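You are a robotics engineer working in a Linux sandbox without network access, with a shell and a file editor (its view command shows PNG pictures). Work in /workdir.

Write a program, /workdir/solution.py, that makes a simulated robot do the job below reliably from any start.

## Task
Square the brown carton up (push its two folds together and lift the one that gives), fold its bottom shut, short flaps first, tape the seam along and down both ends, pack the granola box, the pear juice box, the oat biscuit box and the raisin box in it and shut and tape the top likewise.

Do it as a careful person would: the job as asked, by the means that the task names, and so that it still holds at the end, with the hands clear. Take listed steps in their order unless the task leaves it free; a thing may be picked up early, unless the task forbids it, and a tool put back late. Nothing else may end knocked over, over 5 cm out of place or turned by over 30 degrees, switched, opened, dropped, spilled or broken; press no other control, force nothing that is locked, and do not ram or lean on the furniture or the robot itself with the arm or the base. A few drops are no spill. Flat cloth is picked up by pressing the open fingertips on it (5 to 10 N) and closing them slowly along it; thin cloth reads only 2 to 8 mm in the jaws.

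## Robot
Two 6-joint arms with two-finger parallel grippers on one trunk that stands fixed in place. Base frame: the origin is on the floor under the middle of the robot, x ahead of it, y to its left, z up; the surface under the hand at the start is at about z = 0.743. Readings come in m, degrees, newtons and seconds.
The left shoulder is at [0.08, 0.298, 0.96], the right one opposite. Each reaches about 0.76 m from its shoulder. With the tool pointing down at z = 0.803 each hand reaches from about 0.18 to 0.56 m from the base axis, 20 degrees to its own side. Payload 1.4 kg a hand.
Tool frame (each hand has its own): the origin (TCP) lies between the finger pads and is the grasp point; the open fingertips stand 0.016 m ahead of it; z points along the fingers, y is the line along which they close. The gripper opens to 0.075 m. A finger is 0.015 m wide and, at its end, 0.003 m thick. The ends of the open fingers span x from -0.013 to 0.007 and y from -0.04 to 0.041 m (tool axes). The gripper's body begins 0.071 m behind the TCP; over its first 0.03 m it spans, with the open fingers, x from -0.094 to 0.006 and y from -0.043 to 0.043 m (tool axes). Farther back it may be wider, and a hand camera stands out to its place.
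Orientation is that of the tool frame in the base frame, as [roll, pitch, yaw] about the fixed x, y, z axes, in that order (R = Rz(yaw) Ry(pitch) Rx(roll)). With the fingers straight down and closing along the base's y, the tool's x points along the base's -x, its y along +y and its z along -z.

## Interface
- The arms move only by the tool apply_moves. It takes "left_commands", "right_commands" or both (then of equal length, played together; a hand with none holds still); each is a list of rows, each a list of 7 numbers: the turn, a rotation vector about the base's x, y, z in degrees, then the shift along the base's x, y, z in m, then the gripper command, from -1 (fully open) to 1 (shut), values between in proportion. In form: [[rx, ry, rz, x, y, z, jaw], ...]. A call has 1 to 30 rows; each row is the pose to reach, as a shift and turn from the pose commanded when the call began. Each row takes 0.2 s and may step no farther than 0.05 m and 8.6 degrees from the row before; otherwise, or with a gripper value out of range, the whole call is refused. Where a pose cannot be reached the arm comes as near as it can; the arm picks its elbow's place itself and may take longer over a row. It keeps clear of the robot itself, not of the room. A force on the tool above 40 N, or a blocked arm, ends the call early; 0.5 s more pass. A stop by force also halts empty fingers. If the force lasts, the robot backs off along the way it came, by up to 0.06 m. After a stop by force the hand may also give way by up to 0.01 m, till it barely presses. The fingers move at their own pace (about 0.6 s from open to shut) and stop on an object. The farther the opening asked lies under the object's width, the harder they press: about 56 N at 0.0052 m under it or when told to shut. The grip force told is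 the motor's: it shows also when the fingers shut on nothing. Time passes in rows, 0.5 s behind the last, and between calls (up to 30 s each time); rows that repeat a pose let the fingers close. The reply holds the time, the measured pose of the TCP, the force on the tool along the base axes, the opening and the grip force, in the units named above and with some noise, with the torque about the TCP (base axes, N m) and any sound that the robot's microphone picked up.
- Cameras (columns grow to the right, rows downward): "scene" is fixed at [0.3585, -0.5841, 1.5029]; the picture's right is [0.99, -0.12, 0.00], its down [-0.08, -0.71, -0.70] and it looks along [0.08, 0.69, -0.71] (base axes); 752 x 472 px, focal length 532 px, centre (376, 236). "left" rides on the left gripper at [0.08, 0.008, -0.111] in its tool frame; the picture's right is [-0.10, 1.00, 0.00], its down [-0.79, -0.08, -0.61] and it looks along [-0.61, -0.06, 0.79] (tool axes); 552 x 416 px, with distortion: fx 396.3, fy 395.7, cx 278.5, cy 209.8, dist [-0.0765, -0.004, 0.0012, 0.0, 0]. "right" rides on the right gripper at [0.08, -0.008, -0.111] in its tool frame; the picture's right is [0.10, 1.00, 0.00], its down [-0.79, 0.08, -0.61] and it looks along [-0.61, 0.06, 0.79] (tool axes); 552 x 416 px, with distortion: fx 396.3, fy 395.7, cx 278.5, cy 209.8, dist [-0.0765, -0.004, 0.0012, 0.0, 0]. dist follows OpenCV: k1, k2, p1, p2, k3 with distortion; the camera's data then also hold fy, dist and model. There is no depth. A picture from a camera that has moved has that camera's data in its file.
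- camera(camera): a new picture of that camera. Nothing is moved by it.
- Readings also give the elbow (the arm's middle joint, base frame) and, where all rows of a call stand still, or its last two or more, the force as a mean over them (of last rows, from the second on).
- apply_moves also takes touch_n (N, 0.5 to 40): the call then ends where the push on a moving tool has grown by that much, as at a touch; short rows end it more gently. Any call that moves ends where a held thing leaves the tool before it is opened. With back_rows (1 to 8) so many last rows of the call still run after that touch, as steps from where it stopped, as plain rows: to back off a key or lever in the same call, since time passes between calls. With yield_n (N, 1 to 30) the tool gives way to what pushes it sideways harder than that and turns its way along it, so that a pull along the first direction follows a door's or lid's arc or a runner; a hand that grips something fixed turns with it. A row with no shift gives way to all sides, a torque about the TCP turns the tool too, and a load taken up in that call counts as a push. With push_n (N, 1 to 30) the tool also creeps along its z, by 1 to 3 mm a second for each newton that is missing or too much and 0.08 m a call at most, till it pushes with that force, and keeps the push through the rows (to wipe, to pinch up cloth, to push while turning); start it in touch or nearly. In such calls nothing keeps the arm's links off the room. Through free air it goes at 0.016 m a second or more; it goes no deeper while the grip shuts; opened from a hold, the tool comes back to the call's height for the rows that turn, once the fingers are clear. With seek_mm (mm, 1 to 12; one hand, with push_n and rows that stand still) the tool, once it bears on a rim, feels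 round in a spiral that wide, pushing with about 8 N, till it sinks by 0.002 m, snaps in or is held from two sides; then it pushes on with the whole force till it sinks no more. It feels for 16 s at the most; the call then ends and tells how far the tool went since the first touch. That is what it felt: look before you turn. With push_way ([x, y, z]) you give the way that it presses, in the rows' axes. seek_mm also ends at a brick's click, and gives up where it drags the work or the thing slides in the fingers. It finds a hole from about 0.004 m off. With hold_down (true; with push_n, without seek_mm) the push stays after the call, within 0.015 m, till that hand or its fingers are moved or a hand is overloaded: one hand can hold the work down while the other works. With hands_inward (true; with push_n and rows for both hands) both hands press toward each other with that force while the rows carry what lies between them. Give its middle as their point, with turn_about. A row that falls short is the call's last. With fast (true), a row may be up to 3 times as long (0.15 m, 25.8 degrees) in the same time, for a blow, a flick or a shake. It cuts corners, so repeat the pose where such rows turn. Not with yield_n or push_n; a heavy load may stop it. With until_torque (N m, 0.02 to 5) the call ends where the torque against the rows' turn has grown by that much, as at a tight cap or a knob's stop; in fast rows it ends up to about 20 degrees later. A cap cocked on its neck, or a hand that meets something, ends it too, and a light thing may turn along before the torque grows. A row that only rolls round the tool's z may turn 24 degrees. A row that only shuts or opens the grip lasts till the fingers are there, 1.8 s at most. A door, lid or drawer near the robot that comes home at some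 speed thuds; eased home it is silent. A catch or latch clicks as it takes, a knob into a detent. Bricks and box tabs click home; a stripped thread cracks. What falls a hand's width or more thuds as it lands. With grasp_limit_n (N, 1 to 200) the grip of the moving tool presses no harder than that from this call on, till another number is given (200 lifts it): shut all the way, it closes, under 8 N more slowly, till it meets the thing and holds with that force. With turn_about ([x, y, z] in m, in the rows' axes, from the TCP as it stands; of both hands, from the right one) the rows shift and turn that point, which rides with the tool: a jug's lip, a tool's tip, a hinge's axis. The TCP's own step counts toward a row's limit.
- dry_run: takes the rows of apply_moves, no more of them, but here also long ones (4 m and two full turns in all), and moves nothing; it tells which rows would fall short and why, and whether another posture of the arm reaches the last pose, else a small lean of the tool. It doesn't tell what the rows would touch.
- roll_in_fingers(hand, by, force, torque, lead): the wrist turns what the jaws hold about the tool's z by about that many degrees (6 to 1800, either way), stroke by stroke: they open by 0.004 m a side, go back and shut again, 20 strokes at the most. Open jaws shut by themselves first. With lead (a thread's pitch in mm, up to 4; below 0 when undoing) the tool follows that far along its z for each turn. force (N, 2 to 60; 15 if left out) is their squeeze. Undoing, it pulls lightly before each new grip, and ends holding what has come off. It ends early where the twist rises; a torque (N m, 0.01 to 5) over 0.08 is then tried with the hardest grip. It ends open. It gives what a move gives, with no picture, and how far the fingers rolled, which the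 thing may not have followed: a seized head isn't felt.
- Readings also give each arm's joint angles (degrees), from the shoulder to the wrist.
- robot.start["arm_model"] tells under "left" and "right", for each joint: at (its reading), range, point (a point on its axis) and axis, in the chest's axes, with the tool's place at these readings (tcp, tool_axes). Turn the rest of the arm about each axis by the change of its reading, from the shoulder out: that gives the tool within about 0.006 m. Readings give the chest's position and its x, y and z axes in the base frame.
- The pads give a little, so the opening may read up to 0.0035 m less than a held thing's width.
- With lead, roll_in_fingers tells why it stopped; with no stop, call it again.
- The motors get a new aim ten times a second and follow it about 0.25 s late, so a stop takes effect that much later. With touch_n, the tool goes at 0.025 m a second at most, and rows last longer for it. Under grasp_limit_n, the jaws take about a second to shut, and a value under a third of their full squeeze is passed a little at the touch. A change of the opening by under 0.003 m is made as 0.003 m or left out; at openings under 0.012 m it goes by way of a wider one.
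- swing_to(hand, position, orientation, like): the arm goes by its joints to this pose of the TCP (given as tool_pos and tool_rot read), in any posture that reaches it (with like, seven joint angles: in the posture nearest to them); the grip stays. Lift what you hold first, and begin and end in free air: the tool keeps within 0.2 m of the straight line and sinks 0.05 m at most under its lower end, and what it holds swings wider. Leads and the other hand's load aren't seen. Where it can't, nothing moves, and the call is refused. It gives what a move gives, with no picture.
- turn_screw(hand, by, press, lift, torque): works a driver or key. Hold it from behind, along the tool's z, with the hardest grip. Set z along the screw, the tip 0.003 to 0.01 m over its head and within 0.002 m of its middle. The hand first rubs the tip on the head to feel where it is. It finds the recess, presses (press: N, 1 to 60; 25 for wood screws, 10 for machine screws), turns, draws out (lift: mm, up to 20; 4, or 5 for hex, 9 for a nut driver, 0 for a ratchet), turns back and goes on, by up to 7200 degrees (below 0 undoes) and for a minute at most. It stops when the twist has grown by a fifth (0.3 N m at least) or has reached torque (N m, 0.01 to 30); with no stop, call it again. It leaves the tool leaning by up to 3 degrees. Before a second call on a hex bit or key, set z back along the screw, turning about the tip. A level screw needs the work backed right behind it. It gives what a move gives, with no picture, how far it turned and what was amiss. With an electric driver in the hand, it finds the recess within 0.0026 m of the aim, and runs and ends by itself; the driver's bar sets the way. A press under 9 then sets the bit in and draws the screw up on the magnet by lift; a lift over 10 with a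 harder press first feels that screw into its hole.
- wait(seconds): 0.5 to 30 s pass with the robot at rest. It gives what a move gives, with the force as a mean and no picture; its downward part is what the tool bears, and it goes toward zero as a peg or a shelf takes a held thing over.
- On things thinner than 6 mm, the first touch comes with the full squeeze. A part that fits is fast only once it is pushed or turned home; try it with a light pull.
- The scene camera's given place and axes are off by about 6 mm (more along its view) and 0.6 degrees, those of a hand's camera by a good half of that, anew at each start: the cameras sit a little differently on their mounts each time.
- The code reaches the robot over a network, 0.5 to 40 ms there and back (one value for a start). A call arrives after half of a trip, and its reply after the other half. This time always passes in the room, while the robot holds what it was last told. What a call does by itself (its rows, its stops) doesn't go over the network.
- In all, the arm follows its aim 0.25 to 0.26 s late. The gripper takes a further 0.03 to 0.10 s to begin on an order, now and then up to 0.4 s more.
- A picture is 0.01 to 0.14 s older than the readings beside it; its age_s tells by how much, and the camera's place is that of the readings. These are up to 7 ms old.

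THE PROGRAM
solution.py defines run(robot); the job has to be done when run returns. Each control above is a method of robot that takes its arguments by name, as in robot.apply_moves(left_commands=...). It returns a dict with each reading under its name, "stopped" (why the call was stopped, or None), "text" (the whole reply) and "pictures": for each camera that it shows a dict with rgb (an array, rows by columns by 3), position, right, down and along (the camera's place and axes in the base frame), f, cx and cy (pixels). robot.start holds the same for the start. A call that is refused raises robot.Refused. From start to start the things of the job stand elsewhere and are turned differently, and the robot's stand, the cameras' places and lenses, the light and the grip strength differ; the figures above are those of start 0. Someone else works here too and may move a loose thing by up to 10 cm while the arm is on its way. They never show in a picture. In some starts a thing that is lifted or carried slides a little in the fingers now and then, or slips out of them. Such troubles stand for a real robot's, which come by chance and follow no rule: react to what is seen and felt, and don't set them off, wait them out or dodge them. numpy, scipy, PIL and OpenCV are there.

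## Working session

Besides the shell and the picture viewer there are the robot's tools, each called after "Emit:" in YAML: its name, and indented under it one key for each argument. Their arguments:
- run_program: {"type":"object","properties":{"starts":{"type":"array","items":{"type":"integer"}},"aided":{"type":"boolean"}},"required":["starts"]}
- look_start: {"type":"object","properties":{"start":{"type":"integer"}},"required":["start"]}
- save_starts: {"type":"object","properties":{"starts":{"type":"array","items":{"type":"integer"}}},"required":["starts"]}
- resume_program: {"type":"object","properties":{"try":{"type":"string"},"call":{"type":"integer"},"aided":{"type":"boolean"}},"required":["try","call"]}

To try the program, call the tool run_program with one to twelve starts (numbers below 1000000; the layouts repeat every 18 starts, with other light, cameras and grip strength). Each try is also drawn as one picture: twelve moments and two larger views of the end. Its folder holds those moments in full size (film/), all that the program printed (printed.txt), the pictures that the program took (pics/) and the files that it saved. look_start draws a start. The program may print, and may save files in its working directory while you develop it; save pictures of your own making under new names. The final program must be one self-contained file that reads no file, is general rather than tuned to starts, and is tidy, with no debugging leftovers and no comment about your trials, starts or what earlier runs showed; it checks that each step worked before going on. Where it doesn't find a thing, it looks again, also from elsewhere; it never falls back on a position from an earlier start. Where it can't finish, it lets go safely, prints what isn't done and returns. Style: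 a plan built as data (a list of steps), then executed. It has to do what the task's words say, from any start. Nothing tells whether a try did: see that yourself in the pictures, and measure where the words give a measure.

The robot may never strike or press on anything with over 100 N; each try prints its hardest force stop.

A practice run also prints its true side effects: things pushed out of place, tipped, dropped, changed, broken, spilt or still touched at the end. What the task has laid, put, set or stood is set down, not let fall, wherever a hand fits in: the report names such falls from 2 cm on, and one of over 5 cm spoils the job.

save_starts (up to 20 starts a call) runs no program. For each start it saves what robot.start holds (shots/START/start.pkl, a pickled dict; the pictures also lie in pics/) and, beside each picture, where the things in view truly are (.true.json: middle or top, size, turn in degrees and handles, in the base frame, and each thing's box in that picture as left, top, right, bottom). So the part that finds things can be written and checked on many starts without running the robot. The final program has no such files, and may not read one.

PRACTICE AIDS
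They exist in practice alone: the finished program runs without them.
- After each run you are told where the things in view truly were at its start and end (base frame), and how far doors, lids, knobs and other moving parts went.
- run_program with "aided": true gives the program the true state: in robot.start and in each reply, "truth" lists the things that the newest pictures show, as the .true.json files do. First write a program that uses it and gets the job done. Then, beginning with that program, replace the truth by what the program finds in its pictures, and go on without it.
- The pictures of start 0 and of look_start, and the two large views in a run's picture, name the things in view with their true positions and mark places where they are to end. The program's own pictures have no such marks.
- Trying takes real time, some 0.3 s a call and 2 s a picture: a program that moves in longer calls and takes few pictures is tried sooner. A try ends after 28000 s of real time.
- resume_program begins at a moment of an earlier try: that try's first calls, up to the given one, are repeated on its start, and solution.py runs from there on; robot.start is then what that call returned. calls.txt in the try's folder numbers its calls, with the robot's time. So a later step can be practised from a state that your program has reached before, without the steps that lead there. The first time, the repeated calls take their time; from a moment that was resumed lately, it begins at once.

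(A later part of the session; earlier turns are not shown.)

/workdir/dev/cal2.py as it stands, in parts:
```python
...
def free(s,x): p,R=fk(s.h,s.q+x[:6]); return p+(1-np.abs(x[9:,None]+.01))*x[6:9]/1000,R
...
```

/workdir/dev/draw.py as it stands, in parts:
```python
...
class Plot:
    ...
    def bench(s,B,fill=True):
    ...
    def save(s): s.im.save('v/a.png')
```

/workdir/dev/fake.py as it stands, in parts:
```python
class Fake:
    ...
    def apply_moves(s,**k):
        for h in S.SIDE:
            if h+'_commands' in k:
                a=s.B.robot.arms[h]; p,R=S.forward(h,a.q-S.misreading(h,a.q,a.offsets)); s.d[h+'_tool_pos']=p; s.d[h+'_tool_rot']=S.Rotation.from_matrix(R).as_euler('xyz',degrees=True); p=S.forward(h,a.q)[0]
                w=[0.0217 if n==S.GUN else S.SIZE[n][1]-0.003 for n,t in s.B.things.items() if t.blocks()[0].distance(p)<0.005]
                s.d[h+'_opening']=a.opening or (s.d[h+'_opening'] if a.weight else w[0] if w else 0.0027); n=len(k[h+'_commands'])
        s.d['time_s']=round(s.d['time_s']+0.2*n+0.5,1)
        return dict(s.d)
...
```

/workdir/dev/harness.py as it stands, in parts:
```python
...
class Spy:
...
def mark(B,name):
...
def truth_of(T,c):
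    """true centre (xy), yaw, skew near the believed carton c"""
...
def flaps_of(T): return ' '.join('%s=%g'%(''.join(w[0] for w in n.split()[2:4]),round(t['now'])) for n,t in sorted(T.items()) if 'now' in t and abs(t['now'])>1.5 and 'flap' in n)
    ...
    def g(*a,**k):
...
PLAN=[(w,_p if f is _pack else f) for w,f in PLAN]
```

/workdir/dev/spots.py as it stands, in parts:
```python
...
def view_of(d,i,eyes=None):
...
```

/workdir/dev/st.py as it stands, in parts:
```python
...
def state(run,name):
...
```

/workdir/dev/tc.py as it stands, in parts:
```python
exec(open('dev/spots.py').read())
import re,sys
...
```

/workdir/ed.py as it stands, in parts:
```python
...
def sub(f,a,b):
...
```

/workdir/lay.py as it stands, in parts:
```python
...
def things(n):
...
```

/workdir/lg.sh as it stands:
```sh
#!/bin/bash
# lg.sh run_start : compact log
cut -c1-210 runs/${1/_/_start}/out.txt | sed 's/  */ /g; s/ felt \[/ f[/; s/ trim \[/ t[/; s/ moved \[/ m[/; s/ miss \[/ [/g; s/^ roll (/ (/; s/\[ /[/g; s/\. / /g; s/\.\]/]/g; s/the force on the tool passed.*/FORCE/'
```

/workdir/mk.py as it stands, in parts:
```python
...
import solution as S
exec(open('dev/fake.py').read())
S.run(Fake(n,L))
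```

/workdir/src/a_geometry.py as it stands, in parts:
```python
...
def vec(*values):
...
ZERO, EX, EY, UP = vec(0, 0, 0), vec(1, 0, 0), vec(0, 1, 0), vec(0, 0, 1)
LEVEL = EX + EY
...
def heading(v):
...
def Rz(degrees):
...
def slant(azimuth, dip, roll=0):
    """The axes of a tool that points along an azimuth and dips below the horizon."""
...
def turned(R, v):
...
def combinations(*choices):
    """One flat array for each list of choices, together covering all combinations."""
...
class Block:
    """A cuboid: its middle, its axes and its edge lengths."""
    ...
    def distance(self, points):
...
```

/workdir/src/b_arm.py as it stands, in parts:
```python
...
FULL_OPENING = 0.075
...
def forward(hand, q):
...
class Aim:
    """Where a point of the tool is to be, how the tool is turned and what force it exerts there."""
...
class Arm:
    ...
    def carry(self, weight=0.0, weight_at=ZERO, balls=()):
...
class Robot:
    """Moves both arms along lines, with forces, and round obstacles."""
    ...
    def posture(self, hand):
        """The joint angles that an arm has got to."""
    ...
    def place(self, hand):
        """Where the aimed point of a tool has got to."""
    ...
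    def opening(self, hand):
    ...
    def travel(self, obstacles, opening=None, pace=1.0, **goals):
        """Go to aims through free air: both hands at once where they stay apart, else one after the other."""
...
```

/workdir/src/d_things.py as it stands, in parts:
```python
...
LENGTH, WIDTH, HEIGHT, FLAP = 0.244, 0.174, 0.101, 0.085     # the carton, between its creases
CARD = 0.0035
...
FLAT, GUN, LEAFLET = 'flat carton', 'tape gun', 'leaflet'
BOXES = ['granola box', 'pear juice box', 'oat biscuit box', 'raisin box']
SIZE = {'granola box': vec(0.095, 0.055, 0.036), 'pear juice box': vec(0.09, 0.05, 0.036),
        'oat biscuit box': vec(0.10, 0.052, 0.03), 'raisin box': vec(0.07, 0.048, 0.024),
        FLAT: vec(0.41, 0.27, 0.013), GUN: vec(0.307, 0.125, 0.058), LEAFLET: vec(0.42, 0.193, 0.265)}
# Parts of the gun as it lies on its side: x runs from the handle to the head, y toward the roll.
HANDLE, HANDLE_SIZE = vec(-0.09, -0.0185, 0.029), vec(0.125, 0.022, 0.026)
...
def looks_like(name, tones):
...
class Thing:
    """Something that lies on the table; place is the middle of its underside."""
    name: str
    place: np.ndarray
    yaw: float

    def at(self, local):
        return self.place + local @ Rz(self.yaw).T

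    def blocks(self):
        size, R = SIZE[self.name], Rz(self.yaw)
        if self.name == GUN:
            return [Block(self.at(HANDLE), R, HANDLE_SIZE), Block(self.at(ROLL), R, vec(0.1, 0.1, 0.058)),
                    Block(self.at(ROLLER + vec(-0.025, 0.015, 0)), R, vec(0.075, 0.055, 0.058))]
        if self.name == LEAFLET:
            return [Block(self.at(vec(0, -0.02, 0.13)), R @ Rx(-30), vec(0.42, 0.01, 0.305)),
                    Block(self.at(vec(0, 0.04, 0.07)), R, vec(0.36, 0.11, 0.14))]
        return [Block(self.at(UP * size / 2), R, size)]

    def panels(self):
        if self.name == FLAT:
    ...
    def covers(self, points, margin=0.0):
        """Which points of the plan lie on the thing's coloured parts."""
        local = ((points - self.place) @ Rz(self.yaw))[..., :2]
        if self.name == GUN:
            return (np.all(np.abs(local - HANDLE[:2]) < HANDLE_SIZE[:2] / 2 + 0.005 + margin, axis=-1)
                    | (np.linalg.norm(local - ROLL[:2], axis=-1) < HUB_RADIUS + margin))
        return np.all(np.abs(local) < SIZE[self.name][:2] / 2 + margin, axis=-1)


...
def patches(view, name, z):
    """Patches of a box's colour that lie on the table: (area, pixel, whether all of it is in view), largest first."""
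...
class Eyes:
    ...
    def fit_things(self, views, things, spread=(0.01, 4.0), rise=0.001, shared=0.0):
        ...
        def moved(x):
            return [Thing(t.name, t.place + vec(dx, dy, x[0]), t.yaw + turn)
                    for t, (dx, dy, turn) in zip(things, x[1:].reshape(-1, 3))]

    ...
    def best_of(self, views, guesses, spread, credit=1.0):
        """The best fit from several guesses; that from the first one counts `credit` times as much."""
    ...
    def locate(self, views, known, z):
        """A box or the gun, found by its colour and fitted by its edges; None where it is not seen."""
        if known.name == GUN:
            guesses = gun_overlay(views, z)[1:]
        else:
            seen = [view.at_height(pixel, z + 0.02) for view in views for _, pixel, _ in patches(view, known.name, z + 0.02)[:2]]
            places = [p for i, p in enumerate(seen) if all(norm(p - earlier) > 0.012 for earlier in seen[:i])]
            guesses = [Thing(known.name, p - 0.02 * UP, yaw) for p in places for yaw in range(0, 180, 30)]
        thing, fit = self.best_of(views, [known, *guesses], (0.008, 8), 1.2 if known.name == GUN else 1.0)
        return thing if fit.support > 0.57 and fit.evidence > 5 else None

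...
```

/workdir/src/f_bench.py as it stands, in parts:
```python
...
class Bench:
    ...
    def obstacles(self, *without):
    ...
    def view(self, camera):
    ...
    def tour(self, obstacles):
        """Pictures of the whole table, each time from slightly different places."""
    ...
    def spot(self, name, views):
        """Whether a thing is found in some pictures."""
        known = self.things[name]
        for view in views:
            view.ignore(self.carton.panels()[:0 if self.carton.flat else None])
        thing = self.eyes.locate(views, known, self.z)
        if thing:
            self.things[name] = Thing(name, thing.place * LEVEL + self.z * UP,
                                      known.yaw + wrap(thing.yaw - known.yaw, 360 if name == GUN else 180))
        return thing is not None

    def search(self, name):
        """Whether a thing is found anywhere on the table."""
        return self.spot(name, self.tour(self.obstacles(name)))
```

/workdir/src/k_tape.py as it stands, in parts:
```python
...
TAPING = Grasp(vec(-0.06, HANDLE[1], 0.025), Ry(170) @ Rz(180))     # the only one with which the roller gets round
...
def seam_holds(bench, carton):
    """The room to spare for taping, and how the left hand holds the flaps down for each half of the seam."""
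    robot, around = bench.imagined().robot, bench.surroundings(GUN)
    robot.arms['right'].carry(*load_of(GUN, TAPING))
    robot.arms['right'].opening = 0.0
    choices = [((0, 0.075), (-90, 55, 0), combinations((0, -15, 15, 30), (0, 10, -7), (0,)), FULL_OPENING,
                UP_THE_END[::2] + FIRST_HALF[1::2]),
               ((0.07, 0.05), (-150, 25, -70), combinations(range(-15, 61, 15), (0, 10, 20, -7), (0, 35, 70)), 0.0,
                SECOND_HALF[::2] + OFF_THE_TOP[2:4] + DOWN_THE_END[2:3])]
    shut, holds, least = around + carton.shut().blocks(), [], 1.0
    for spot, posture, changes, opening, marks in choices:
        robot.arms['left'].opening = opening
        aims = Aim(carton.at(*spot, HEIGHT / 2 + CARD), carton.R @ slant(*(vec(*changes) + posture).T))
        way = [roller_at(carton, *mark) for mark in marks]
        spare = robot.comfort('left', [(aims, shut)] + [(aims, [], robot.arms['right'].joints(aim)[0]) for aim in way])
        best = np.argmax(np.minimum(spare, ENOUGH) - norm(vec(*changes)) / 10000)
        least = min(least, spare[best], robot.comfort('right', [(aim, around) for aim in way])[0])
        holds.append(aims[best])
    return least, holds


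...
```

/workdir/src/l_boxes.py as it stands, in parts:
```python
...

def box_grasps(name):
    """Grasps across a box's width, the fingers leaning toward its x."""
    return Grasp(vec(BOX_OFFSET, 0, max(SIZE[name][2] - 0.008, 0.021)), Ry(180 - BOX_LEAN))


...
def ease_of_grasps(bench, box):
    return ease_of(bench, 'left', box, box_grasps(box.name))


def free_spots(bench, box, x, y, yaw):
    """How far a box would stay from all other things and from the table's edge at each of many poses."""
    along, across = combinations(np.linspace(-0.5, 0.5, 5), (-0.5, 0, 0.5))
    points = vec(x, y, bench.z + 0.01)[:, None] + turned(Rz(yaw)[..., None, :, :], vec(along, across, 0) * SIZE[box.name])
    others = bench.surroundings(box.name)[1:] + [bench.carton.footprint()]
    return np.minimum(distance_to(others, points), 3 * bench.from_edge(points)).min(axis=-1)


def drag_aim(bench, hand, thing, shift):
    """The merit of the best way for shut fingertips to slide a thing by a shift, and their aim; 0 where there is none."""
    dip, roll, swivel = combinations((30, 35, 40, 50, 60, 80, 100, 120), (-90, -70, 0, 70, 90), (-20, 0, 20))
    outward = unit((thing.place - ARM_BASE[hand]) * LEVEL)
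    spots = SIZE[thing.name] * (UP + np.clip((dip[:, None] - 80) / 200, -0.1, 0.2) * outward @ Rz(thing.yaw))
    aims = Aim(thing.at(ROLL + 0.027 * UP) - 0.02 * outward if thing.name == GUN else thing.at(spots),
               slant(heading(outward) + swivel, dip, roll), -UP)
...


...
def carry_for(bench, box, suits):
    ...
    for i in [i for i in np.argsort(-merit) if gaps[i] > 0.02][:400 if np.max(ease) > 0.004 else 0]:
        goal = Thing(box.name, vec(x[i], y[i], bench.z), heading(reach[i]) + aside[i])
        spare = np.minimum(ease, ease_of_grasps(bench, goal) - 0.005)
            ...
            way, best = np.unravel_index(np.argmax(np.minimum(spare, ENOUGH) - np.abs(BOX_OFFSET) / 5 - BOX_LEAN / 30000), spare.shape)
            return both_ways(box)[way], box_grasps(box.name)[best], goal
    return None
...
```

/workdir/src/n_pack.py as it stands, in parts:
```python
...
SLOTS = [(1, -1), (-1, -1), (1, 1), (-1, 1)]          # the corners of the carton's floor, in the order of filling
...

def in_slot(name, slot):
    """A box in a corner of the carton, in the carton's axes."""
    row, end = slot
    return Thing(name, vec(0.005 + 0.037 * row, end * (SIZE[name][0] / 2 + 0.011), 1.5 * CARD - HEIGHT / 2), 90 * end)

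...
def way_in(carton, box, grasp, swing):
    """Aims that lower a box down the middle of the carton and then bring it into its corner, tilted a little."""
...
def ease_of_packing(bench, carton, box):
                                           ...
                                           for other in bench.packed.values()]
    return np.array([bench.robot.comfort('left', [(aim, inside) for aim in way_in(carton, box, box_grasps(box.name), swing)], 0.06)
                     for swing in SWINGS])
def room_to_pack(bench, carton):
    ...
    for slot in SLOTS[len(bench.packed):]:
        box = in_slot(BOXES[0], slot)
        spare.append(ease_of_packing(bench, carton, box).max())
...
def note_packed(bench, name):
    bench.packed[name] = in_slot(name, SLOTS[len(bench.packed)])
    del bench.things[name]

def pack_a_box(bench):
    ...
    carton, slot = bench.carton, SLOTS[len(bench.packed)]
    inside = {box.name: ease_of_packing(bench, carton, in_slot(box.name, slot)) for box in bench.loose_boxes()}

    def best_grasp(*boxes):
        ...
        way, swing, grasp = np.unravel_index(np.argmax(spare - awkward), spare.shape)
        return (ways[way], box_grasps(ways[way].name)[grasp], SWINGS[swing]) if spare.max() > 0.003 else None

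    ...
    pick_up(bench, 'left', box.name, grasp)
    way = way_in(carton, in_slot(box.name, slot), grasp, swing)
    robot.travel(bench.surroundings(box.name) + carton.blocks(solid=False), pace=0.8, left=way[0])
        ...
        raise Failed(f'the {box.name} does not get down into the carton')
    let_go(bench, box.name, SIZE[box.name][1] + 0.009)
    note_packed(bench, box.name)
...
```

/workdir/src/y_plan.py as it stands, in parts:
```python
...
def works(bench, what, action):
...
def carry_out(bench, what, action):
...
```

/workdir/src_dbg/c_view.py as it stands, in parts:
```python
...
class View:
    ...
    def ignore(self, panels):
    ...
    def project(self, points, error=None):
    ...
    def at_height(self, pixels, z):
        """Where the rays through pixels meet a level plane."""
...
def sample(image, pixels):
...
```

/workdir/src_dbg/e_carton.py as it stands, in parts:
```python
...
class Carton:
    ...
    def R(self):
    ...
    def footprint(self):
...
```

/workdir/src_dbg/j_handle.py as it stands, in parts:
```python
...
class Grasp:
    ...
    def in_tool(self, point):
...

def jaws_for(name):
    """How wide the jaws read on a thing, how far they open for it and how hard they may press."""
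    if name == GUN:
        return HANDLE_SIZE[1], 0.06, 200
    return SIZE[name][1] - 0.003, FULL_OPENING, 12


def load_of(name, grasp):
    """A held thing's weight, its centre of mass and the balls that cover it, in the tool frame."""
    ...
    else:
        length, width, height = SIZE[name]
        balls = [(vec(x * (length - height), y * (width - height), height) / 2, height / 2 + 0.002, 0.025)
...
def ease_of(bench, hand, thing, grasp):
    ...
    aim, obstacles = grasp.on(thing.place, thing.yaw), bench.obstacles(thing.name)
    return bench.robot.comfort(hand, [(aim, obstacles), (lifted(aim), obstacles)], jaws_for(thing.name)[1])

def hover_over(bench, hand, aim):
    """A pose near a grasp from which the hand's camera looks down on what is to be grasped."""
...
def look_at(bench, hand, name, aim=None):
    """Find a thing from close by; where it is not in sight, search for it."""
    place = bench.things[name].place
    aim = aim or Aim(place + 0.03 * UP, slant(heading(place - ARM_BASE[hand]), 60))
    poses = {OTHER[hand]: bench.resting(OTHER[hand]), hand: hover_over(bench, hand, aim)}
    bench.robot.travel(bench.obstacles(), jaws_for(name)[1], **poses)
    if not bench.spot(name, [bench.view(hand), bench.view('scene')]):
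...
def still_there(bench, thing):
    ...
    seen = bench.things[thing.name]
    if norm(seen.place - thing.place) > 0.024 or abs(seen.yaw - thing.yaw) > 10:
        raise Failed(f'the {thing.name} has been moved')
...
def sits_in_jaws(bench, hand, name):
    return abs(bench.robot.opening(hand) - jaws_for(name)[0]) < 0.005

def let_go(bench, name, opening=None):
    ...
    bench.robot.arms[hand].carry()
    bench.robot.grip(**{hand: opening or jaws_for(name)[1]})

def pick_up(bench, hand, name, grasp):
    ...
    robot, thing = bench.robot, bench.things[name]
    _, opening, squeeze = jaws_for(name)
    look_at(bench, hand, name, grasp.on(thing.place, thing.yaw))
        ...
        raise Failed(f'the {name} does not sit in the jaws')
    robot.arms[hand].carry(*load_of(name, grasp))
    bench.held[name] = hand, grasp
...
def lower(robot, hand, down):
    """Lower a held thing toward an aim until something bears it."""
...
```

```bash
cd /workdir && cat > /tmp/e.py <<'EOF'
exec(open('ed.py').read())
sub('d','''    yaw: float

    def at(self, local):''','''    yaw: float
    stance: tuple = STANCES[0]
    tumbled: bool = False         # whether it may have come to rest on another face

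    @property
    def size(self):
        return SIZE[self.name].take(self.stance)

    def at(self, local):''')
sub('d','''# Parts of the gun as''','''STANCES = (0, 1, 2), (0, 2, 1), (1, 2, 0)                    # the order of a box's sizes when flat, on its side and on its end
# Parts of the gun as''')
sub('d','''        size, R = SIZE[self.name], Rz(self.yaw)
''','''        R = Rz(self.yaw)
''')
sub('d','return [Block(self.at(UP * size / 2), R, size)]','return [Block(self.at(UP * self.size / 2), R, self.size)]')
sub('d','SIZE[self.name][:2] / 2 + margin','self.size[:2] / 2 + margin')
sub('d','[Thing(t.name, t.place + vec(dx, dy, x[0]), t.yaw + turn)','[replace(t, place=t.place + vec(dx, dy, x[0]), yaw=t.yaw + turn)')
sub('d','''guesses = [Thing(known.name, p - 0.02 * UP, yaw) for p in places for yaw in range(0, 180, 30)]''','''guesses = [replace(known, place=p - 0.02 * UP, yaw=yaw, stance=stance)
                       for p in places for yaw in range(0, 180, 30) for stance in STANCES[:None if known.tumbled else 1]]''')
sub('f','''Thing(name, thing.place * LEVEL + self.z * UP,
                                      known.yaw +''','''replace(thing, place=thing.place * LEVEL + self.z * UP,
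                                        yaw=known.yaw +''')
sub('f','''        return self.spot(name, self.tour(''','''        self.things[name] = replace(self.things[name], tumbled=True)
        return self.spot(name, self.tour(''')
sub('j','''def jaws_for(name):''','def jaws_for(thing):')
sub('j','''    if name == GUN:
        return HANDLE_SIZE[1], 0.06, 200
    return SIZE[name][1] - 0.003''','''    if thing.name == GUN:
        return HANDLE_SIZE[1], 0.06, 200
    return thing.size[1] - 0.003''')
sub('j','def load_of(name, grasp):','def load_of(thing, grasp):')
sub('j','''    if name == GUN:
        balls''','''    if thing.name == GUN:
        balls''')
sub('j','length, width, height = SIZE[name]','length, width, height = thing.size')
sub('j','jaws_for(thing.name)[1]','jaws_for(thing)[1]')
sub('j','''    place = bench.things[name].place
''','''    place, opening = bench.things[name].place, jaws_for(bench.things[name])[1]
''')
s=open('src/j_handle.py').read().replace('bench.obstacles(), jaws_for(name)[1], **poses','bench.obstacles(), opening, **poses'); open('src/j_handle.py','w').write(s)
sub('j','opening(hand) - jaws_for(name)[0]','opening(hand) - jaws_for(bench.things[name])[0]')
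sub('j','opening or jaws_for(name)[1]','opening or jaws_for(bench.things[name])[1]')
sub('j','_, opening, squeeze = jaws_for(name)','_, opening, squeeze = jaws_for(thing)')
sub('j','carry(*load_of(name, grasp))','carry(*load_of(thing, grasp))')
sub('j','abs(seen.yaw - thing.yaw) > 10:','abs(seen.yaw - thing.yaw) > 10 or seen.stance != thing.stance:')
sub('k','load_of(GUN, TAPING)','load_of(bench.things[GUN], TAPING)')
sub('l','def box_grasps(name):','def box_grasps(box):')
sub('l','max(SIZE[name][2] - 0.008','max(box.size[2] - 0.008')
sub('l',"box, box_grasps(box.name))","box, box_grasps(box))")
sub('l','* SIZE[box.name])','* box.size)')
sub('l','SIZE[thing.name] * (UP','thing.size * (UP')
sub('l','goal = Thing(box.name, vec(x[i], y[i], bench.z), heading(reach[i]) + aside[i])','goal = replace(box, place=vec(x[i], y[i], bench.z), yaw=heading(reach[i]) + aside[i])')
sub('l','box_grasps(box.name)[best]','box_grasps(box)[best]')
sub('n','def in_slot(name, slot):','def in_slot(box, slot):')
sub('n','return Thing(name, vec(0.005 + 0.037 * row, end * (SIZE[name][0] / 2 + 0.011), 1.5 * CARD - HEIGHT / 2), 90 * end)','return replace(box, place=vec(0.005 + 0.037 * row, end * (box.size[0] / 2 + 0.011), 1.5 * CARD - HEIGHT / 2), yaw=90 * end)')
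sub('n','box_grasps(box.name), swing','box_grasps(box), swing')
sub('n','in_slot(BOXES[0], slot)','in_slot(Thing(BOXES[0], ZERO, 0), slot)')
sub('n','''    bench.packed[name] = in_slot(name, SLOTS[len(bench.packed)])
    del bench.things[name]''','''    bench.packed[name] = in_slot(bench.things.pop(name), SLOTS[len(bench.packed)])''')
sub('n','carton, in_slot(box.name, slot)) for','carton, in_slot(box, slot)) for')
sub('n','box_grasps(ways[way].name)','box_grasps(ways[way])')
sub('n','way_in(carton, in_slot(box.name, slot)','way_in(carton, in_slot(box, slot)')
sub('n','SIZE[box.name][1] + 0.009','box.size[1] + 0.009')
sub('dev/fake.py','S.SIZE[n][1]','t.size[1]')
EOF
python3 /tmp/e.py && sed -n 26,42p src/j_handle.py && grep -n "sits_in_jaws" src/*.py && NOFAKE=1 python3 mk.py p 14 && cat > /tmp/t.py <<'EOF'
exec(open('dev/spots.py').read())
import time
d='runs/119_start212'
B,T=state('119_start212','fail1')
name='oat biscuit box'
V=[view_of(d,i) for i in range(116,134)]
for v in V: v.ignore(B.carton.panels())
for i,v in enumerate(V):
    p=patches(v,name,B.z+.02)
    if p: print(117+i,v.camera,[(round(a,4),v.at_height(px,B.z+.02).round(3),w) for a,px,w in p])
print(V[2].truth.get(name))
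known=replace(B.things[name],tumbled=True)
for st in STANCES:
    t,f=B.eyes.best_of(V,[replace(known,place=vec(.626,.101,B.z),yaw=y,stance=st) for y in range(0,180,30)],(0.008,8)); print(st,t.place,t.yaw,f.support,f.evidence)
t0=time.time(); print(B.eyes.locate(V,known,B.z),time.time()-t0)
EOF
python3 /tmp/t.py 2>&1 | tail -20 || true; cp /tmp/t.py dev/t.py; python3 -c "exec(open('dev/t.py').read())" 2>&1 | tail
```

```text
def load_of(thing, grasp):
    """A held thing's weight, its centre of mass and the balls that cover it, in the tool frame."""
    if thing.name == GUN:
        balls = [(ROLL, 0.06, 0.015), (ROLLER + vec(-0.016, 0.01, 0), 0.034, 0.04),
                 (HANDLE - 0.04 * EX, 0.025, 0.02), (HANDLE + 0.01 * EX, 0.025, 0.02)]
        weight, middle = 3.5, vec(0.02, 0, ROLL[2])
    else:
        length, width, height = thing.size
        balls = [(vec(x * (length - height), y * (width - height), height) / 2, height / 2 + 0.002, 0.025)
                 for x in (-1, 0, 1) for y in (-1, 1)]
        weight, middle = 0.8, height / 2 * UP
    return weight, grasp.in_tool(middle), [(*grasp.in_tool(centre), radius, leeway) for centre, radius, leeway in balls]


def lifted(aim):
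src/j_handle.py:83:def sits_in_jaws(bench, hand, name):
src/j_handle.py:106:    if not sits_in_jaws(bench, hand, name):
120 left [(0.0018, array([0.623, 0.12 , 0.76 ]), np.False_)]
124 left [(0.0037, array([0.642, 0.103, 0.76 ]), np.False_)]
131 left [(0.0038, array([0.617, 0.095, 0.76 ]), np.False_)]
133 left [(0.0065, array([0.641, 0.099, 0.76 ]), np.True_)]
{'name': 'oat biscuit box', 'centre': [0.626, 0.101, 0.768], 'size': [0.1, 0.052, 0.03], 'yaw': 0.0, 'tilt': 90, 'foot_top_z': [0.742, 0.794]}
(0, 1, 2) [0.635 0.096 0.741] 0.03787497241536048 0.44314371275963843 27.47491019109758
(0, 2, 1) [0.63 0.1  0.74] 0.4170861145470326 0.8123157708961538 42.2404200866
(1, 2, 0) [0.61  0.102 0.74 ] 3.673000820330558 0.45145936707001755 21.218590252290824
Thing(name='oat biscuit box', place=array([0.632, 0.1  , 0.74 ]), yaw=np.float64(-0.009978341152897367), stance=(0, 2, 1), tumbled=True) 6.384256839752197
120 left [(0.0018, array([0.623, 0.12 , 0.76 ]), np.False_)]
124 left [(0.0037, array([0.642, 0.103, 0.76 ]), np.False_)]
131 left [(0.0038, array([0.617, 0.095, 0.76 ]), np.False_)]
133 left [(0.0065, array([0.641, 0.099, 0.76 ]), np.True_)]
{'name': 'oat biscuit box', 'centre': [0.626, 0.101, 0.768], 'size': [0.1, 0.052, 0.03], 'yaw': 0.0, 'tilt': 90, 'foot_top_z': [0.742, 0.794]}
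(0, 1, 2) [0.635 0.096 0.741] 0.03787497241536048 0.44314371275963843 27.47491019109758
(0, 2, 1) [0.63 0.1  0.74] 0.4170861145470326 0.8123157708961538 42.2404200866
(1, 2, 0) [0.61  0.102 0.74 ] 3.673000820330558 0.45145936707001755 21.218590252290824
Thing(name='oat biscuit box', place=array([0.632, 0.1  , 0.74 ]), yaw=np.float64(-0.009978341152897367), stance=(0, 2, 1), tumbled=True) 6.023678302764893
```

```bash
cd /workdir && cat > /tmp/e.py <<'EOF'
exec(open('ed.py').read())
sub('j','''        length, width, height = thing.size
        balls = [(vec(x * (length - height), y * (width - height), height) / 2, height / 2 + 0.002, 0.025)
                 for x in (-1, 0, 1) for y in (-1, 1)]
        weight, middle = 0.8, height / 2 * UP
''','''        weight, middle, radius = 0.8, thing.size / 2 * UP, thing.size.min() / 2
        corners = vec(*combinations((-1, 0, 1), (-1, 1), (-1, 1))) * (thing.size / 2 - radius)
        balls = [(middle + corner, radius + 0.002, 0.025) for corner in np.unique(corners, axis=0)]
''')
EOF
python3 /tmp/e.py; cat dev/p.py; cat > dev/k1.py <<'EOF'
def from_above(B):
    c=B.carton
    for az in (0,180):
        a=Aim(c.at(0,0,HEIGHT/2+FLAP-0.05),slant(c.yaw+90+az,80))
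        try:
            h=hover_over(B,'left',a); B.robot.travel(B.obstacles(),FULL_OPENING,left=h); B.view('left'); print('above #%d'%len(B.robot.api.pics),((h.p-c.centre)@c.R).round(3),(h.R[:,2]@c.R).round(2))
        except Failed as e: print(e)
def main(B,done):
    if not B.robot.api.fake: works(B,'recover',recover)
    else:
        B.held={}; B.robot.arms['left'].carry(); B.things['oat biscuit box']=Thing('oat biscuit box',vec(.63,.1,B.z),0.,STANCES[1],True)
    print(B.things.get('oat biscuit box'))
    for n in ('pack3','pack4'):
        if not carry_out(B,*PLAN[8]): print('GAVE UP'); break
        mark(B,n); from_above(B)
EOF
V=3000 AS=pack2 python3 mk.py k1 119_start212 fail1
```

```text
runs/119_start212 ['411']
Thing(name='oat biscuit box', place=array([0.63, 0.1 , 0.74]), yaw=0.0, stance=(0, 2, 1), tumbled=True)
  > choose_station (0.41 -0.03 -39) -> (0.41 -0.03 -39) spare 0.012 
  > drag oat biscuit box (0.63 0.10 0) -> (0.44 0.26 0) left z [ 0.39 -0.32 -0.87] nx -0.17
  > pick_up oat biscuit box (0.44 0.26 0) off 0.015 dip 45
== mark pack3 863.1 cpu 2
above #0 [-0.    -0.06   0.156] [ 0.   -0.64 -0.77]
above #0 [0.    0.15  0.156] [ 0.    0.5  -0.87]
== mark pack4 876.6 cpu 2
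above #0 [-0.    -0.06   0.156] [ 0.   -0.64 -0.77]
above #0 [0.    0.15  0.156] [ 0.    0.5  -0.87]
== mark end 897.6 cpu 2
```

Emit:
resume_program:
  try: "119_start212"
  call: 411
  aided: true

```text
start 212: the program ran to its end; ended at 962 s after 154 calls; force stops 0; side effects: none; picture: runs/120_start212/film.png
truly, at the start (base frame, m): brown carton middle [0.406, -0.132, 0.743], turned -104.0 degrees; granola box middle [0.365, 0.134, 0.76], turned 25.0 degrees; brown carton inside top [0.362, -0.121, 0.83], turned -104.0 degrees; pear juice box middle [0.308, 0.313, 0.76], turned 147.0 degrees; oat biscuit box middle [0.606, 0.206, 0.757], turned 83.0 degrees; raisin box middle [0.521, 0.278, 0.754], turned 93.0 degrees; brown carton left bottom flap middle [0.327, -0.076, 0.75], turned to 0.0 degrees (shut 90.0, open 0.0); brown carton front bottom flap middle [0.315, -0.109, 0.743], turned to 0.0 degrees (shut 90.0, open 0.0); brown carton left wall middle [0.414, -0.098, 0.75], turned to 2.0 degrees (shut 90.0, open 0.0); brown carton left top flap middle [0.502, -0.121, 0.75], turned to 0.0 degrees (shut 90.0, open 0.0); brown carton back bottom flap middle [0.272, -0.274, 0.753], turned to 0.0 degrees (shut 90.0, open 0.0); brown carton front top flap middle [0.497, -0.156, 0.743], turned to 0.0 degrees (shut 90.0, open 0.0); brown carton back wall middle [0.363, -0.297, 0.753], turned to 178.0 degrees (shut 90.0, open 0.0); brown carton right bottom flap middle [0.267, -0.309, 0.746], turned to -0.0 degrees (shut 90.0, open 0.0); brown carton right wall middle [0.355, -0.331, 0.746], turned to 2.0 degrees (shut 90.0, open 0.0); brown carton back top flap middle [0.454, -0.32, 0.753], turned to 0.0 degrees (shut 90.0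, open 0.0)
truly, at the end (base frame, m): brown carton middle [0.474, -0.062, 0.794], turned -122.0 degrees; granola box middle [0.404, -0.082, 0.767], turned -122.0 degrees; pear juice box middle [0.345, -0.046, 0.767], turned 58.0 degrees; oat biscuit box middle [0.426, 0.048, 0.804], turned 51.0 degrees; raisin box middle [0.452, 0.006, 0.761], turned 57.0 degrees; brown carton back top flap middle [0.327, 0.03, 0.888], turned to 0.6 degrees (shut 90.0, open 0.0); brown carton front top flap middle [0.473, -0.062, 0.888], turned to 0.9 degrees (shut 90.0, open 0.0); brown carton left top flap middle [0.465, 0.088, 0.884], turned to -1.3 degrees (shut 90.0, open 0.0); brown carton right top flap middle [0.336, -0.119, 0.884], turned to 1.4 degrees (shut 90.0, open 0.0); brown carton back wall middle [0.326, 0.03, 0.794], turned to 90.2 degrees (shut 90.0, open 0.0); brown carton left wall middle [0.465, 0.087, 0.794], turned to 89.8 degrees (shut 90.0, open 0.0); brown carton right wall middle [0.335, -0.119, 0.794], turned to 89.8 degrees (shut 90.0, open 0.0); brown carton back bottom flap middle [0.363, 0.007, 0.743], turned to 90.0 degrees (shut 90.0, open 0.0); brown carton front bottom flap middle [0.437, -0.039, 0.743], turned to 90.0 degrees (shut 90.0, open 0.0); brown carton left bottom flap middle [0.442, 0.051, 0.747], turned to 89.7 degrees (shut 90.0, open 0.0); brown carton right bottom flap middle [0.358, -0.083, 0.747], turned to 89.7 degrees (shut 90.0, open 0.0)
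truly, parts that move: brown carton left bottom flap turns from 90 (shut) to 0 (open) degrees: 0 at the start, -0.8 to 105.9 on the way, 89.7 at the end; brown carton front bottom flap turns from 90 (shut) to 0 (open) degrees: 0 at the start, 0 to 90.3 on the way, 90 at the end; brown carton left wall turns from 90 (shut) to 0 (open) degrees: 2 at the start, 2 to 135 on the way, 89.8 at the end; brown carton left top flap turns from 90 (shut) to 0 (open) degrees: 0 at the start, -4.5 to 3.3 on the way, -1.3 at the end; brown carton back bottom flap turns from 90 (shut) to 0 (open) degrees: 0 at the start, -8.5 to 90.3 on the way, 90 at the end; brown carton front top flap turns from 90 (shut) to 0 (open) degrees: 0 at the start, -7.1 to 7.7 on the way, 0.9 at the end; brown carton back wall turns from 90 (shut) to 0 (open) degrees: 178 at the start, 45 to 178 on the way, 90.2 at the end; brown carton right bottom flap turns from 90 (shut) to 0 (open) degrees: -0 at the start, -0 to 105.9 on the way, 89.7 at the end
```

```bash
cd /workdir && ./lg.sh 120_212 | cut -c1-200; N=$(grep -o "above #[0-9]*" runs/120_start212/out.txt | head -2 | tr -d 'above #' | tr '\n' ' '); echo $N; M=$(echo $N | cut -d' ' -f1); python3 pv.py 120_212 3 0.8 $((M-7)) $((M-5)) $((M-3)) $((M-2)) $N
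```

```text
== mark fail1 758.4 cpu 0
 spot True oat 6,-0,0 | z -9
 see#21 t=796 [0.408 -0.028] yaw -39 skew 1 n3 f2 l2 r2 sup 0.65/162 | err [2 -1 -2] -0 wall 89.8 bb=90 fb=90 lb=90
== mark rec1 796.2 cpu 7
Thing(name='oat biscuit box', place=array([0.632, 0.101, 0.74 ]), yaw=np.float64(0.3037417944149041), stance=(0, 2, 1), tumbled=True)
 > choose_station (0.41 -0.03 -39) -> (0.41 -0.03 -39) spare 0.012 
 > drag oat biscuit box (0.63 0.10 0) -> (0.44 0.26 0) left z [0.47 -0.16 -0.87] nx -0.17
 spot True oat 4,-0,1 | z -9
 spot True oat 3,-0,0 | z -9
 spot True oat 2,-2,0 | z -9
 spot True oat 2,1,0 | z -9
 spot True oat 1,-1,0 | z -9
 spot True oat 1,-1,0 | z -9
 spot True oat 0,-1,0 | z -9
 spot True oat 1,-2,1 | z -9
 spot True oat 1,-3,1 | z -9
 spot True oat 0,-1,1 | z -9
 spot True oat 1,-2,1 | z -9
 spot True oat 1,-1,1 | z -9
 spot True oat 1,-3,1 | z -9
 spot True oat 0,-2,1 | z -9
 spot True oat 0,-1,1 | z -9
 spot True oat 2,-1,-0 | z -9
 > pick_up oat biscuit box (0.45 0.19 1) off 0.015 dip 55
 spot True oat 0,1,0 | z -9
 spot True oat 2,-1,0 | z -9
 see#60 t=939 [0.403 -0.017] yaw -32 skew 0 n2 f0 l-1 r2 sup 0.62/157 | err [3 -1 -2] 0 wall 89.8 bb=90 fb=90 lb=90 rb=90
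 packed: gran [36 -55 -25] yaw -0 tilt 0 | rais [30 45 -31] yaw -1 tilt 0 | oat [-14 67 12] yaw -7 tilt 90 |
== mark pack3 939.2 cpu 14
above #61 [0 0 0.156] [0 -0.34 -0.94]
above #62 [0 0 0.156] [0 -0.5 -0.87]
 packed: gran [36 -55 -25] yaw -0 tilt 0 | pear [-34 -55 -25] yaw -0 tilt 0 | rais [30 45 -31] yaw -1 tilt 0 | oat [-14 67 12] yaw -7 tilt 90 |
== mark pack4 949.9 cpu 14
above #63 [0 0 0.156] [0 -0.34 -0.94]
above #64 [0 0 0.156] [0 -0.5 -0.87]
== mark end 961.5 cpu 14
61 62
```

View /workdir/v/a.png

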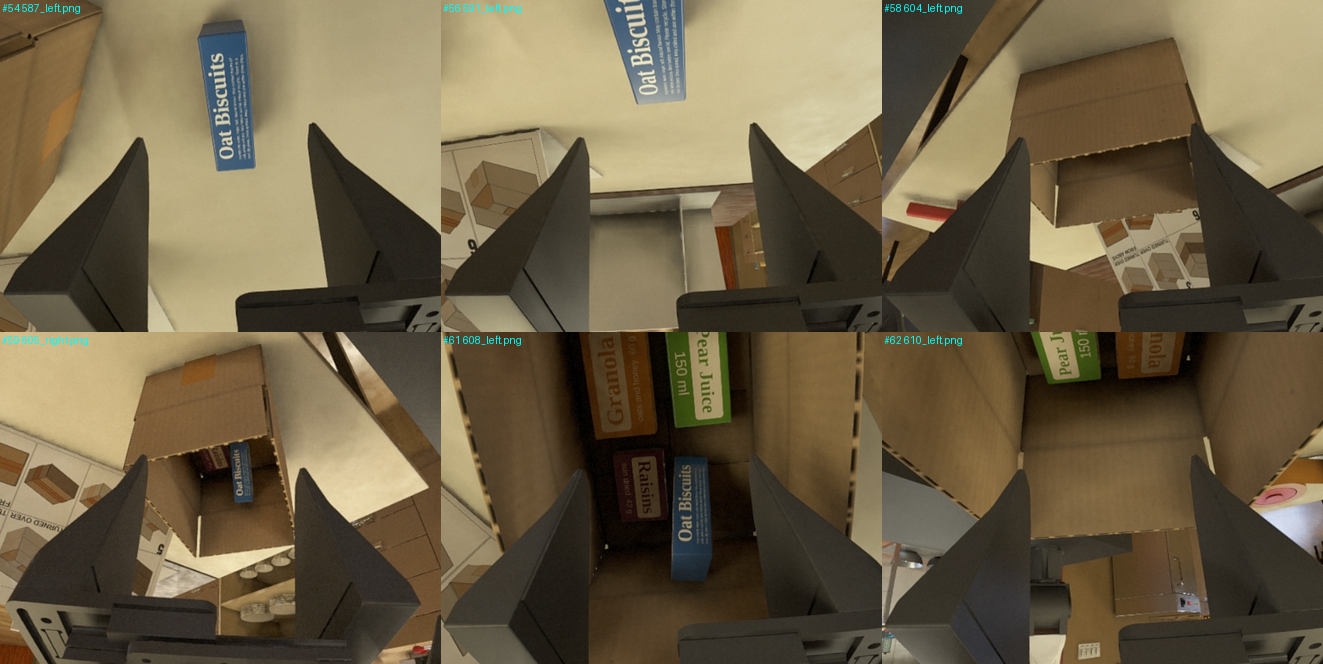

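```bash
cd /workdir && tail -32 runs/120_start212/calls.txt | cut -c1-150; cat dev/probe.py; ls runs/120_start212/film
```

```text
534 901.3 s apply_moves
535 901.3 s camera
536 901.3 s camera
537 904.1 s apply_moves
538 904.1 s camera
539 904.1 s camera
540 907.3 s apply_moves
541 908.2 s apply_moves
542 908.2 s camera
543 908.2 s camera
544 912.8 s apply_moves
545 917.1 s apply_moves
546 918.6 s apply_moves
547 923.7 s apply_moves
548 924.6 s apply_moves
549 928.2 s apply_moves
550 929.1 s apply_moves
551 930.2 s apply_moves
552 931.5 s apply_moves
553 934.7 s apply_moves
554 939.2 s apply_moves
555 939.2 s camera
556 939.2 s camera
557 939.3 s camera
558 944.3 s apply_moves
559 944.3 s camera
560 949.9 s apply_moves
561 949.9 s camera
562 955.9 s apply_moves
563 955.9 s camera
564 961.5 s apply_moves
565 961.5 s camera
def run(robot):
    open('out.txt','w').write(robot.start['text'])
    for c in ('scene','left','right'): robot.camera(camera=c)
00_0s.png
01_67s.png
02_138s.png
03_219s.png
04_345s.png
05_539s.png
06_782s.png
07_820s.png
08_845s.png
09_872s.png
10_901s.png
11_962s.png
```

```bash
cd /workdir && cat > dev/k2.py <<'EOF'
_send=Robot.send
def _sd(r,rows,options):
    B=_B; held=[n for n in B.held if n in BOXES]
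    if held: rows={h:x[:5] for h,x in rows.items()} if B.carton.footprint().distance(r.place('left'))<0.0 else rows
    n=_send(r,rows,options)
    if held and not r.api.fake:
        B.view('left'); B.view('scene'); T=r.api.now; c=B.carton; x=T.get(held[0]); p,R=forward('left',r.posture('left')); g=B.held[held[0]][1]; o=truth_of(T,c)
        print('  #%d'%(len(r.api.pics)-1),'tcp',((p-c.centre)@c.R*1000).round(),'box',((vec(*x['centre'])-c.centre)@c.R*1000).round(),x.get('tilt'),x['foot_top_z'],'off',((vec(*x['centre'])-p-R@g.in_tool(B.things[held[0]].size*UP/2))@c.R*1000).round(),
              'carton',((o['p']-c.centre)@c.R*1000).round(),round(o['yaw']-c.yaw),flaps_of(T))
    return n
Robot.send=_sd
def main(B,done):
    carry_out(B,*PLAN[8])
EOF
V=3000 AS=pack3 python3 mk.py k2 120_start212 rec1
```

```text
runs/120_start212 ['441']
  > choose_station (0.41 -0.03 -39) -> (0.41 -0.03 -39) spare 0.012 
  > drag oat biscuit box (0.63 0.10 0) -> (0.44 0.26 0) left z [ 0.47 -0.16 -0.87] nx -0.17
  > pick_up oat biscuit box (0.44 0.26 0) off 0.015 dip 55
== mark end 900.1 cpu 1
```

Emit:
resume_program:
  try: "120_start212"
  call: 441
  aided: true

```text
start 212: the program ran to its end; ended at 911 s after 110 calls; force stops 0; side effects: none; picture: runs/121_start212/film.png
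truly, at the start (base frame, m): brown carton middle [0.406, -0.132, 0.743], turned -104.0 degrees; granola box middle [0.365, 0.134, 0.76], turned 25.0 degrees; brown carton inside top [0.362, -0.121, 0.83], turned -104.0 degrees; pear juice box middle [0.308, 0.313, 0.76], turned 147.0 degrees; oat biscuit box middle [0.606, 0.206, 0.757], turned 83.0 degrees; raisin box middle [0.521, 0.278, 0.754], turned 93.0 degrees; brown carton left bottom flap middle [0.327, -0.076, 0.75], turned to 0.0 degrees (shut 90.0, open 0.0); brown carton front bottom flap middle [0.315, -0.109, 0.743], turned to 0.0 degrees (shut 90.0, open 0.0); brown carton left wall middle [0.414, -0.098, 0.75], turned to 2.0 degrees (shut 90.0, open 0.0); brown carton left top flap middle [0.502, -0.121, 0.75], turned to 0.0 degrees (shut 90.0, open 0.0); brown carton back bottom flap middle [0.272, -0.274, 0.753], turned to 0.0 degrees (shut 90.0, open 0.0); brown carton front top flap middle [0.497, -0.156, 0.743], turned to 0.0 degrees (shut 90.0, open 0.0); brown carton back wall middle [0.363, -0.297, 0.753], turned to 178.0 degrees (shut 90.0, open 0.0); brown carton right bottom flap middle [0.267, -0.309, 0.746], turned to -0.0 degrees (shut 90.0, open 0.0); brown carton right wall middle [0.355, -0.331, 0.746], turned to 2.0 degrees (shut 90.0, open 0.0); brown carton back top flap middle [0.454, -0.32, 0.753], turned to 0.0 degrees (shut 90.0, open 0.0)
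truly, at the end (base frame, m): brown carton middle [0.47, -0.077, 0.794], turned -127.0 degrees; granola box middle [0.398, -0.09, 0.767], turned -128.0 degrees; oat biscuit box middle [0.417, 0.04, 0.775], turned 51.0 degrees; raisin box middle [0.455, -0.008, 0.761], turned 51.0 degrees; brown carton right top flap middle [0.327, -0.121, 0.884], turned to 1.4 degrees (shut 90.0, open 0.0); brown carton back top flap middle [0.332, 0.028, 0.888], turned to 0.6 degrees (shut 90.0, open 0.0); brown carton right wall middle [0.326, -0.121, 0.794], turned to 89.8 degrees (shut 90.0, open 0.0); brown carton front top flap middle [0.469, -0.077, 0.888], turned to 0.9 degrees (shut 90.0, open 0.0); brown carton back wall middle [0.331, 0.028, 0.794], turned to 90.2 degrees (shut 90.0, open 0.0); brown carton left top flap middle [0.475, 0.073, 0.884], turned to -1.5 degrees (shut 90.0, open 0.0); brown carton left wall middle [0.474, 0.072, 0.794], turned to 89.8 degrees (shut 90.0, open 0.0); brown carton back bottom flap middle [0.366, 0.002, 0.743], turned to 90.0 degrees (shut 90.0, open 0.0); brown carton front bottom flap middle [0.435, -0.051, 0.743], turned to 90.0 degrees (shut 90.0, open 0.0); brown carton left bottom flap middle [0.448, 0.038, 0.747], turned to 89.7 degrees (shut 90.0, open 0.0)
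truly, parts that move: brown carton left bottom flap turns from 90 (shut) to 0 (open) degrees: 0 at the start, 0 to 89.8 on the way, 89.7 at the end; brown carton front bottom flap turns from 90 (shut) to 0 (open) degrees: 0 at the start, 0 to 90.1 on the way, 90 at the end; brown carton left wall turns from 90 (shut) to 0 (open) degrees: 2 at the start, 2 to 89.8 on the way, 89.8 at the end; brown carton left top flap turns from 90 (shut) to 0 (open) degrees: 0 at the start, -6.3 to 3.1 on the way, -1.5 at the end; brown carton back bottom flap turns from 90 (shut) to 0 (open) degrees: 0 at the start, 0 to 90.1 on the way, 90 at the end; brown carton front top flap turns from 90 (shut) to 0 (open) degrees: 0 at the start, 0 to 0.9 on the way, 0.9 at the end; brown carton back wall turns from 90 (shut) to 0 (open) degrees: 178 at the start, 90.2 to 178 on the way, 90.2 at the end; brown carton right bottom flap turns from 90 (shut) to 0 (open) degrees: -0 at the start, -0 to -0 on the way, -0 at the end
```

```bash
cd /workdir && ./lg.sh 121_212 | tail -22 | cut -c1-200
```

```text
 spot True oat 0,-2,0 | z -9
 spot True oat 1,-1,1 | z -9
 spot True oat -0,-1,1 | z -9
 spot True oat -0,1,1 | z -9
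 spot True oat 0,2,0 | z -9
 > pick_up oat biscuit box (0.44 0.26 0) off 0.015 dip 55
 spot True oat 1,1,1 | z -9
 spot True oat 2,-2,0 | z -9
 #27 tcp [-144 247 58] box [-159 238 42] 90 [0.807, 0.861] off [-4 -0 2] carton [-6 -7 2] 2 lb=90
 #29 tcp [-9 63 199] box [-11 45 185] 79 [0.948, 1.005] off [-5 -2 3] carton [-6 -7 2] 2 lb=90
 #31 tcp [-10 64 201] box [-11 46 185] 79 [0.948, 1.005] off [-5 -3 2] carton [-6 -7 2] 2 lb=90
 #33 tcp [-6 66 140] box [-7 48 125] 79 [0.889, 0.945] off [-4 -3 3] carton [-6 -7 2] 2 lb=90
 #35 tcp [-6 69 70] box [-7 52 56] 81 [0.819, 0.876] off [-3 -2 4] carton [-6 -7 2] 2 bb=90 fb=90 lb=90
 #37 tcp [-33 73 47] box [-35 57 32] 92 [0.798, 0.851] off [-1 -2 3] carton [-6 -7 2] 2 bb=90 lb=90
 #39 tcp [-32 73 48] box [-35 57 33] 92 [0.798, 0.851] off [-2 -2 4] carton [-6 -7 2] 2 bb=90 lb=90
 #41 tcp [-32 73 41] box [-35 57 27] 91 [0.792, 0.845] off [-2 -2 4] carton [-6 -7 2] 2 bb=90 lb=90 lt=-3
 #43 tcp [-34 73 22] box [-36 57 8] 92 [0.773, 0.827] off [-2 -1 4] carton [-6 -7 2] 2 bb=90 lb=90 lt=-6
 #45 tcp [-32 73 13] box [-34 56 -1] 91 [0.765, 0.818] off [-1 -2 4] carton [-6 -7 2] 2 bb=90 lb=90 lt=-6
 #47 tcp [-32 73 -0] box [-34 56 -14] 91 [0.751, 0.804] off [-1 -2 4] carton [-7 -4 2] 1 bb=90 fb=90 lb=90 lt=-5
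 see#51 t=910 [0.402 -0.025] yaw -38 skew 1 n3 f1 l-2 r3 sup 0.63/165 | err [2 -1 -2] 0 wall 89.8 bb=90 fb=90 lb=90
 packed: gran [36 -54 -25] yaw -0 tilt 0 | rais [31 46 -31] yaw -1 tilt 0 | oat [-28 61 -17] yaw -1 tilt 90 |
== mark end 910.5 cpu 6
```

```bash
cd /workdir
cat > dev/t.py <<'EOF'
exec(open('dev/spots.py').read())
d='runs/120_start212'
B,T=state('120_start212','pack3')
v=view_of(d,60)
for n in BOXES:
    x=v.truth.get(n); c=vec(*x['centre']); c[2]=x['foot_top_z'][1]
    g=c+turned(Rz(x['yaw']),vec(*combinations(np.linspace(-.45,.45,20),np.linspace(-.45,.45,12)),0)*SIZE[n])
    t=sample(v.tones,v.project(g)[None])[0]
    print(n,looks_like(n,t).mean().round(2),np.percentile(t,(10,50,90),axis=0).T.round(2).tolist())
M=np.zeros((*v.free.shape,3),np.uint8)
for n,col in zip(BOXES,((255,160,0),(0,255,0),(0,100,255),(255,0,255))): M[looks_like(n,v.tones)]=col
Image.fromarray(np.hstack([np.uint8(255*(v.rgb/255)**.6),M])).save('v/a.png')
EOF
python3 -c "exec(open('dev/t.py').read())"; sed -n 1,94p src/b_arm.py | grep -n -A22 "def hand_balls"
```

```text
granola box 0.23 [[-1.74, -1.56, -1.17], [0.2, 0.37, 0.54], [0.22, 0.45, 0.76]]
pear juice box 0.48 [[-1.49, -0.87, -0.25], [-0.41, -0.12, 0.05], [0.09, 0.43, 1.05]]
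oat biscuit box 0.36 [[-2.41, -1.76, -1.21], [-0.39, 0.11, 0.26], [-0.51, -0.13, 0.13]]
raisin box 0.0 [[-2.28, -1.94, -1.38], [0.17, 0.33, 0.55], [-0.25, -0.01, 0.18]]
87:def hand_balls(opening):
88-    """Balls that cover the hand and its camera: x, y, z in the tool frame, radius, and leeway for touching."""
89-    half = opening / 2
90-    paired = np.array([(-0.003, half + 0.001, 0.009, 0.007, 0.03), (-0.010, half + 0.003, -0.012, 0.012, 0.014),
91-                       (-0.020, 0.7 * half + 0.008, -0.038, 0.020, 0.007),
92-                       (-0.016, 0.021, -0.082, 0.024, 0), (-0.071, 0.021, -0.086, 0.024, 0)])
93-    single = [(-0.044, 0, -0.125, 0.036, 0), (0.082, 0, -0.122, 0.027, 0), (0.03, 0, -0.13, 0.014, 0)]
94-    return np.vstack([paired, paired * (1, -1, 1, 1, 1), single])
```

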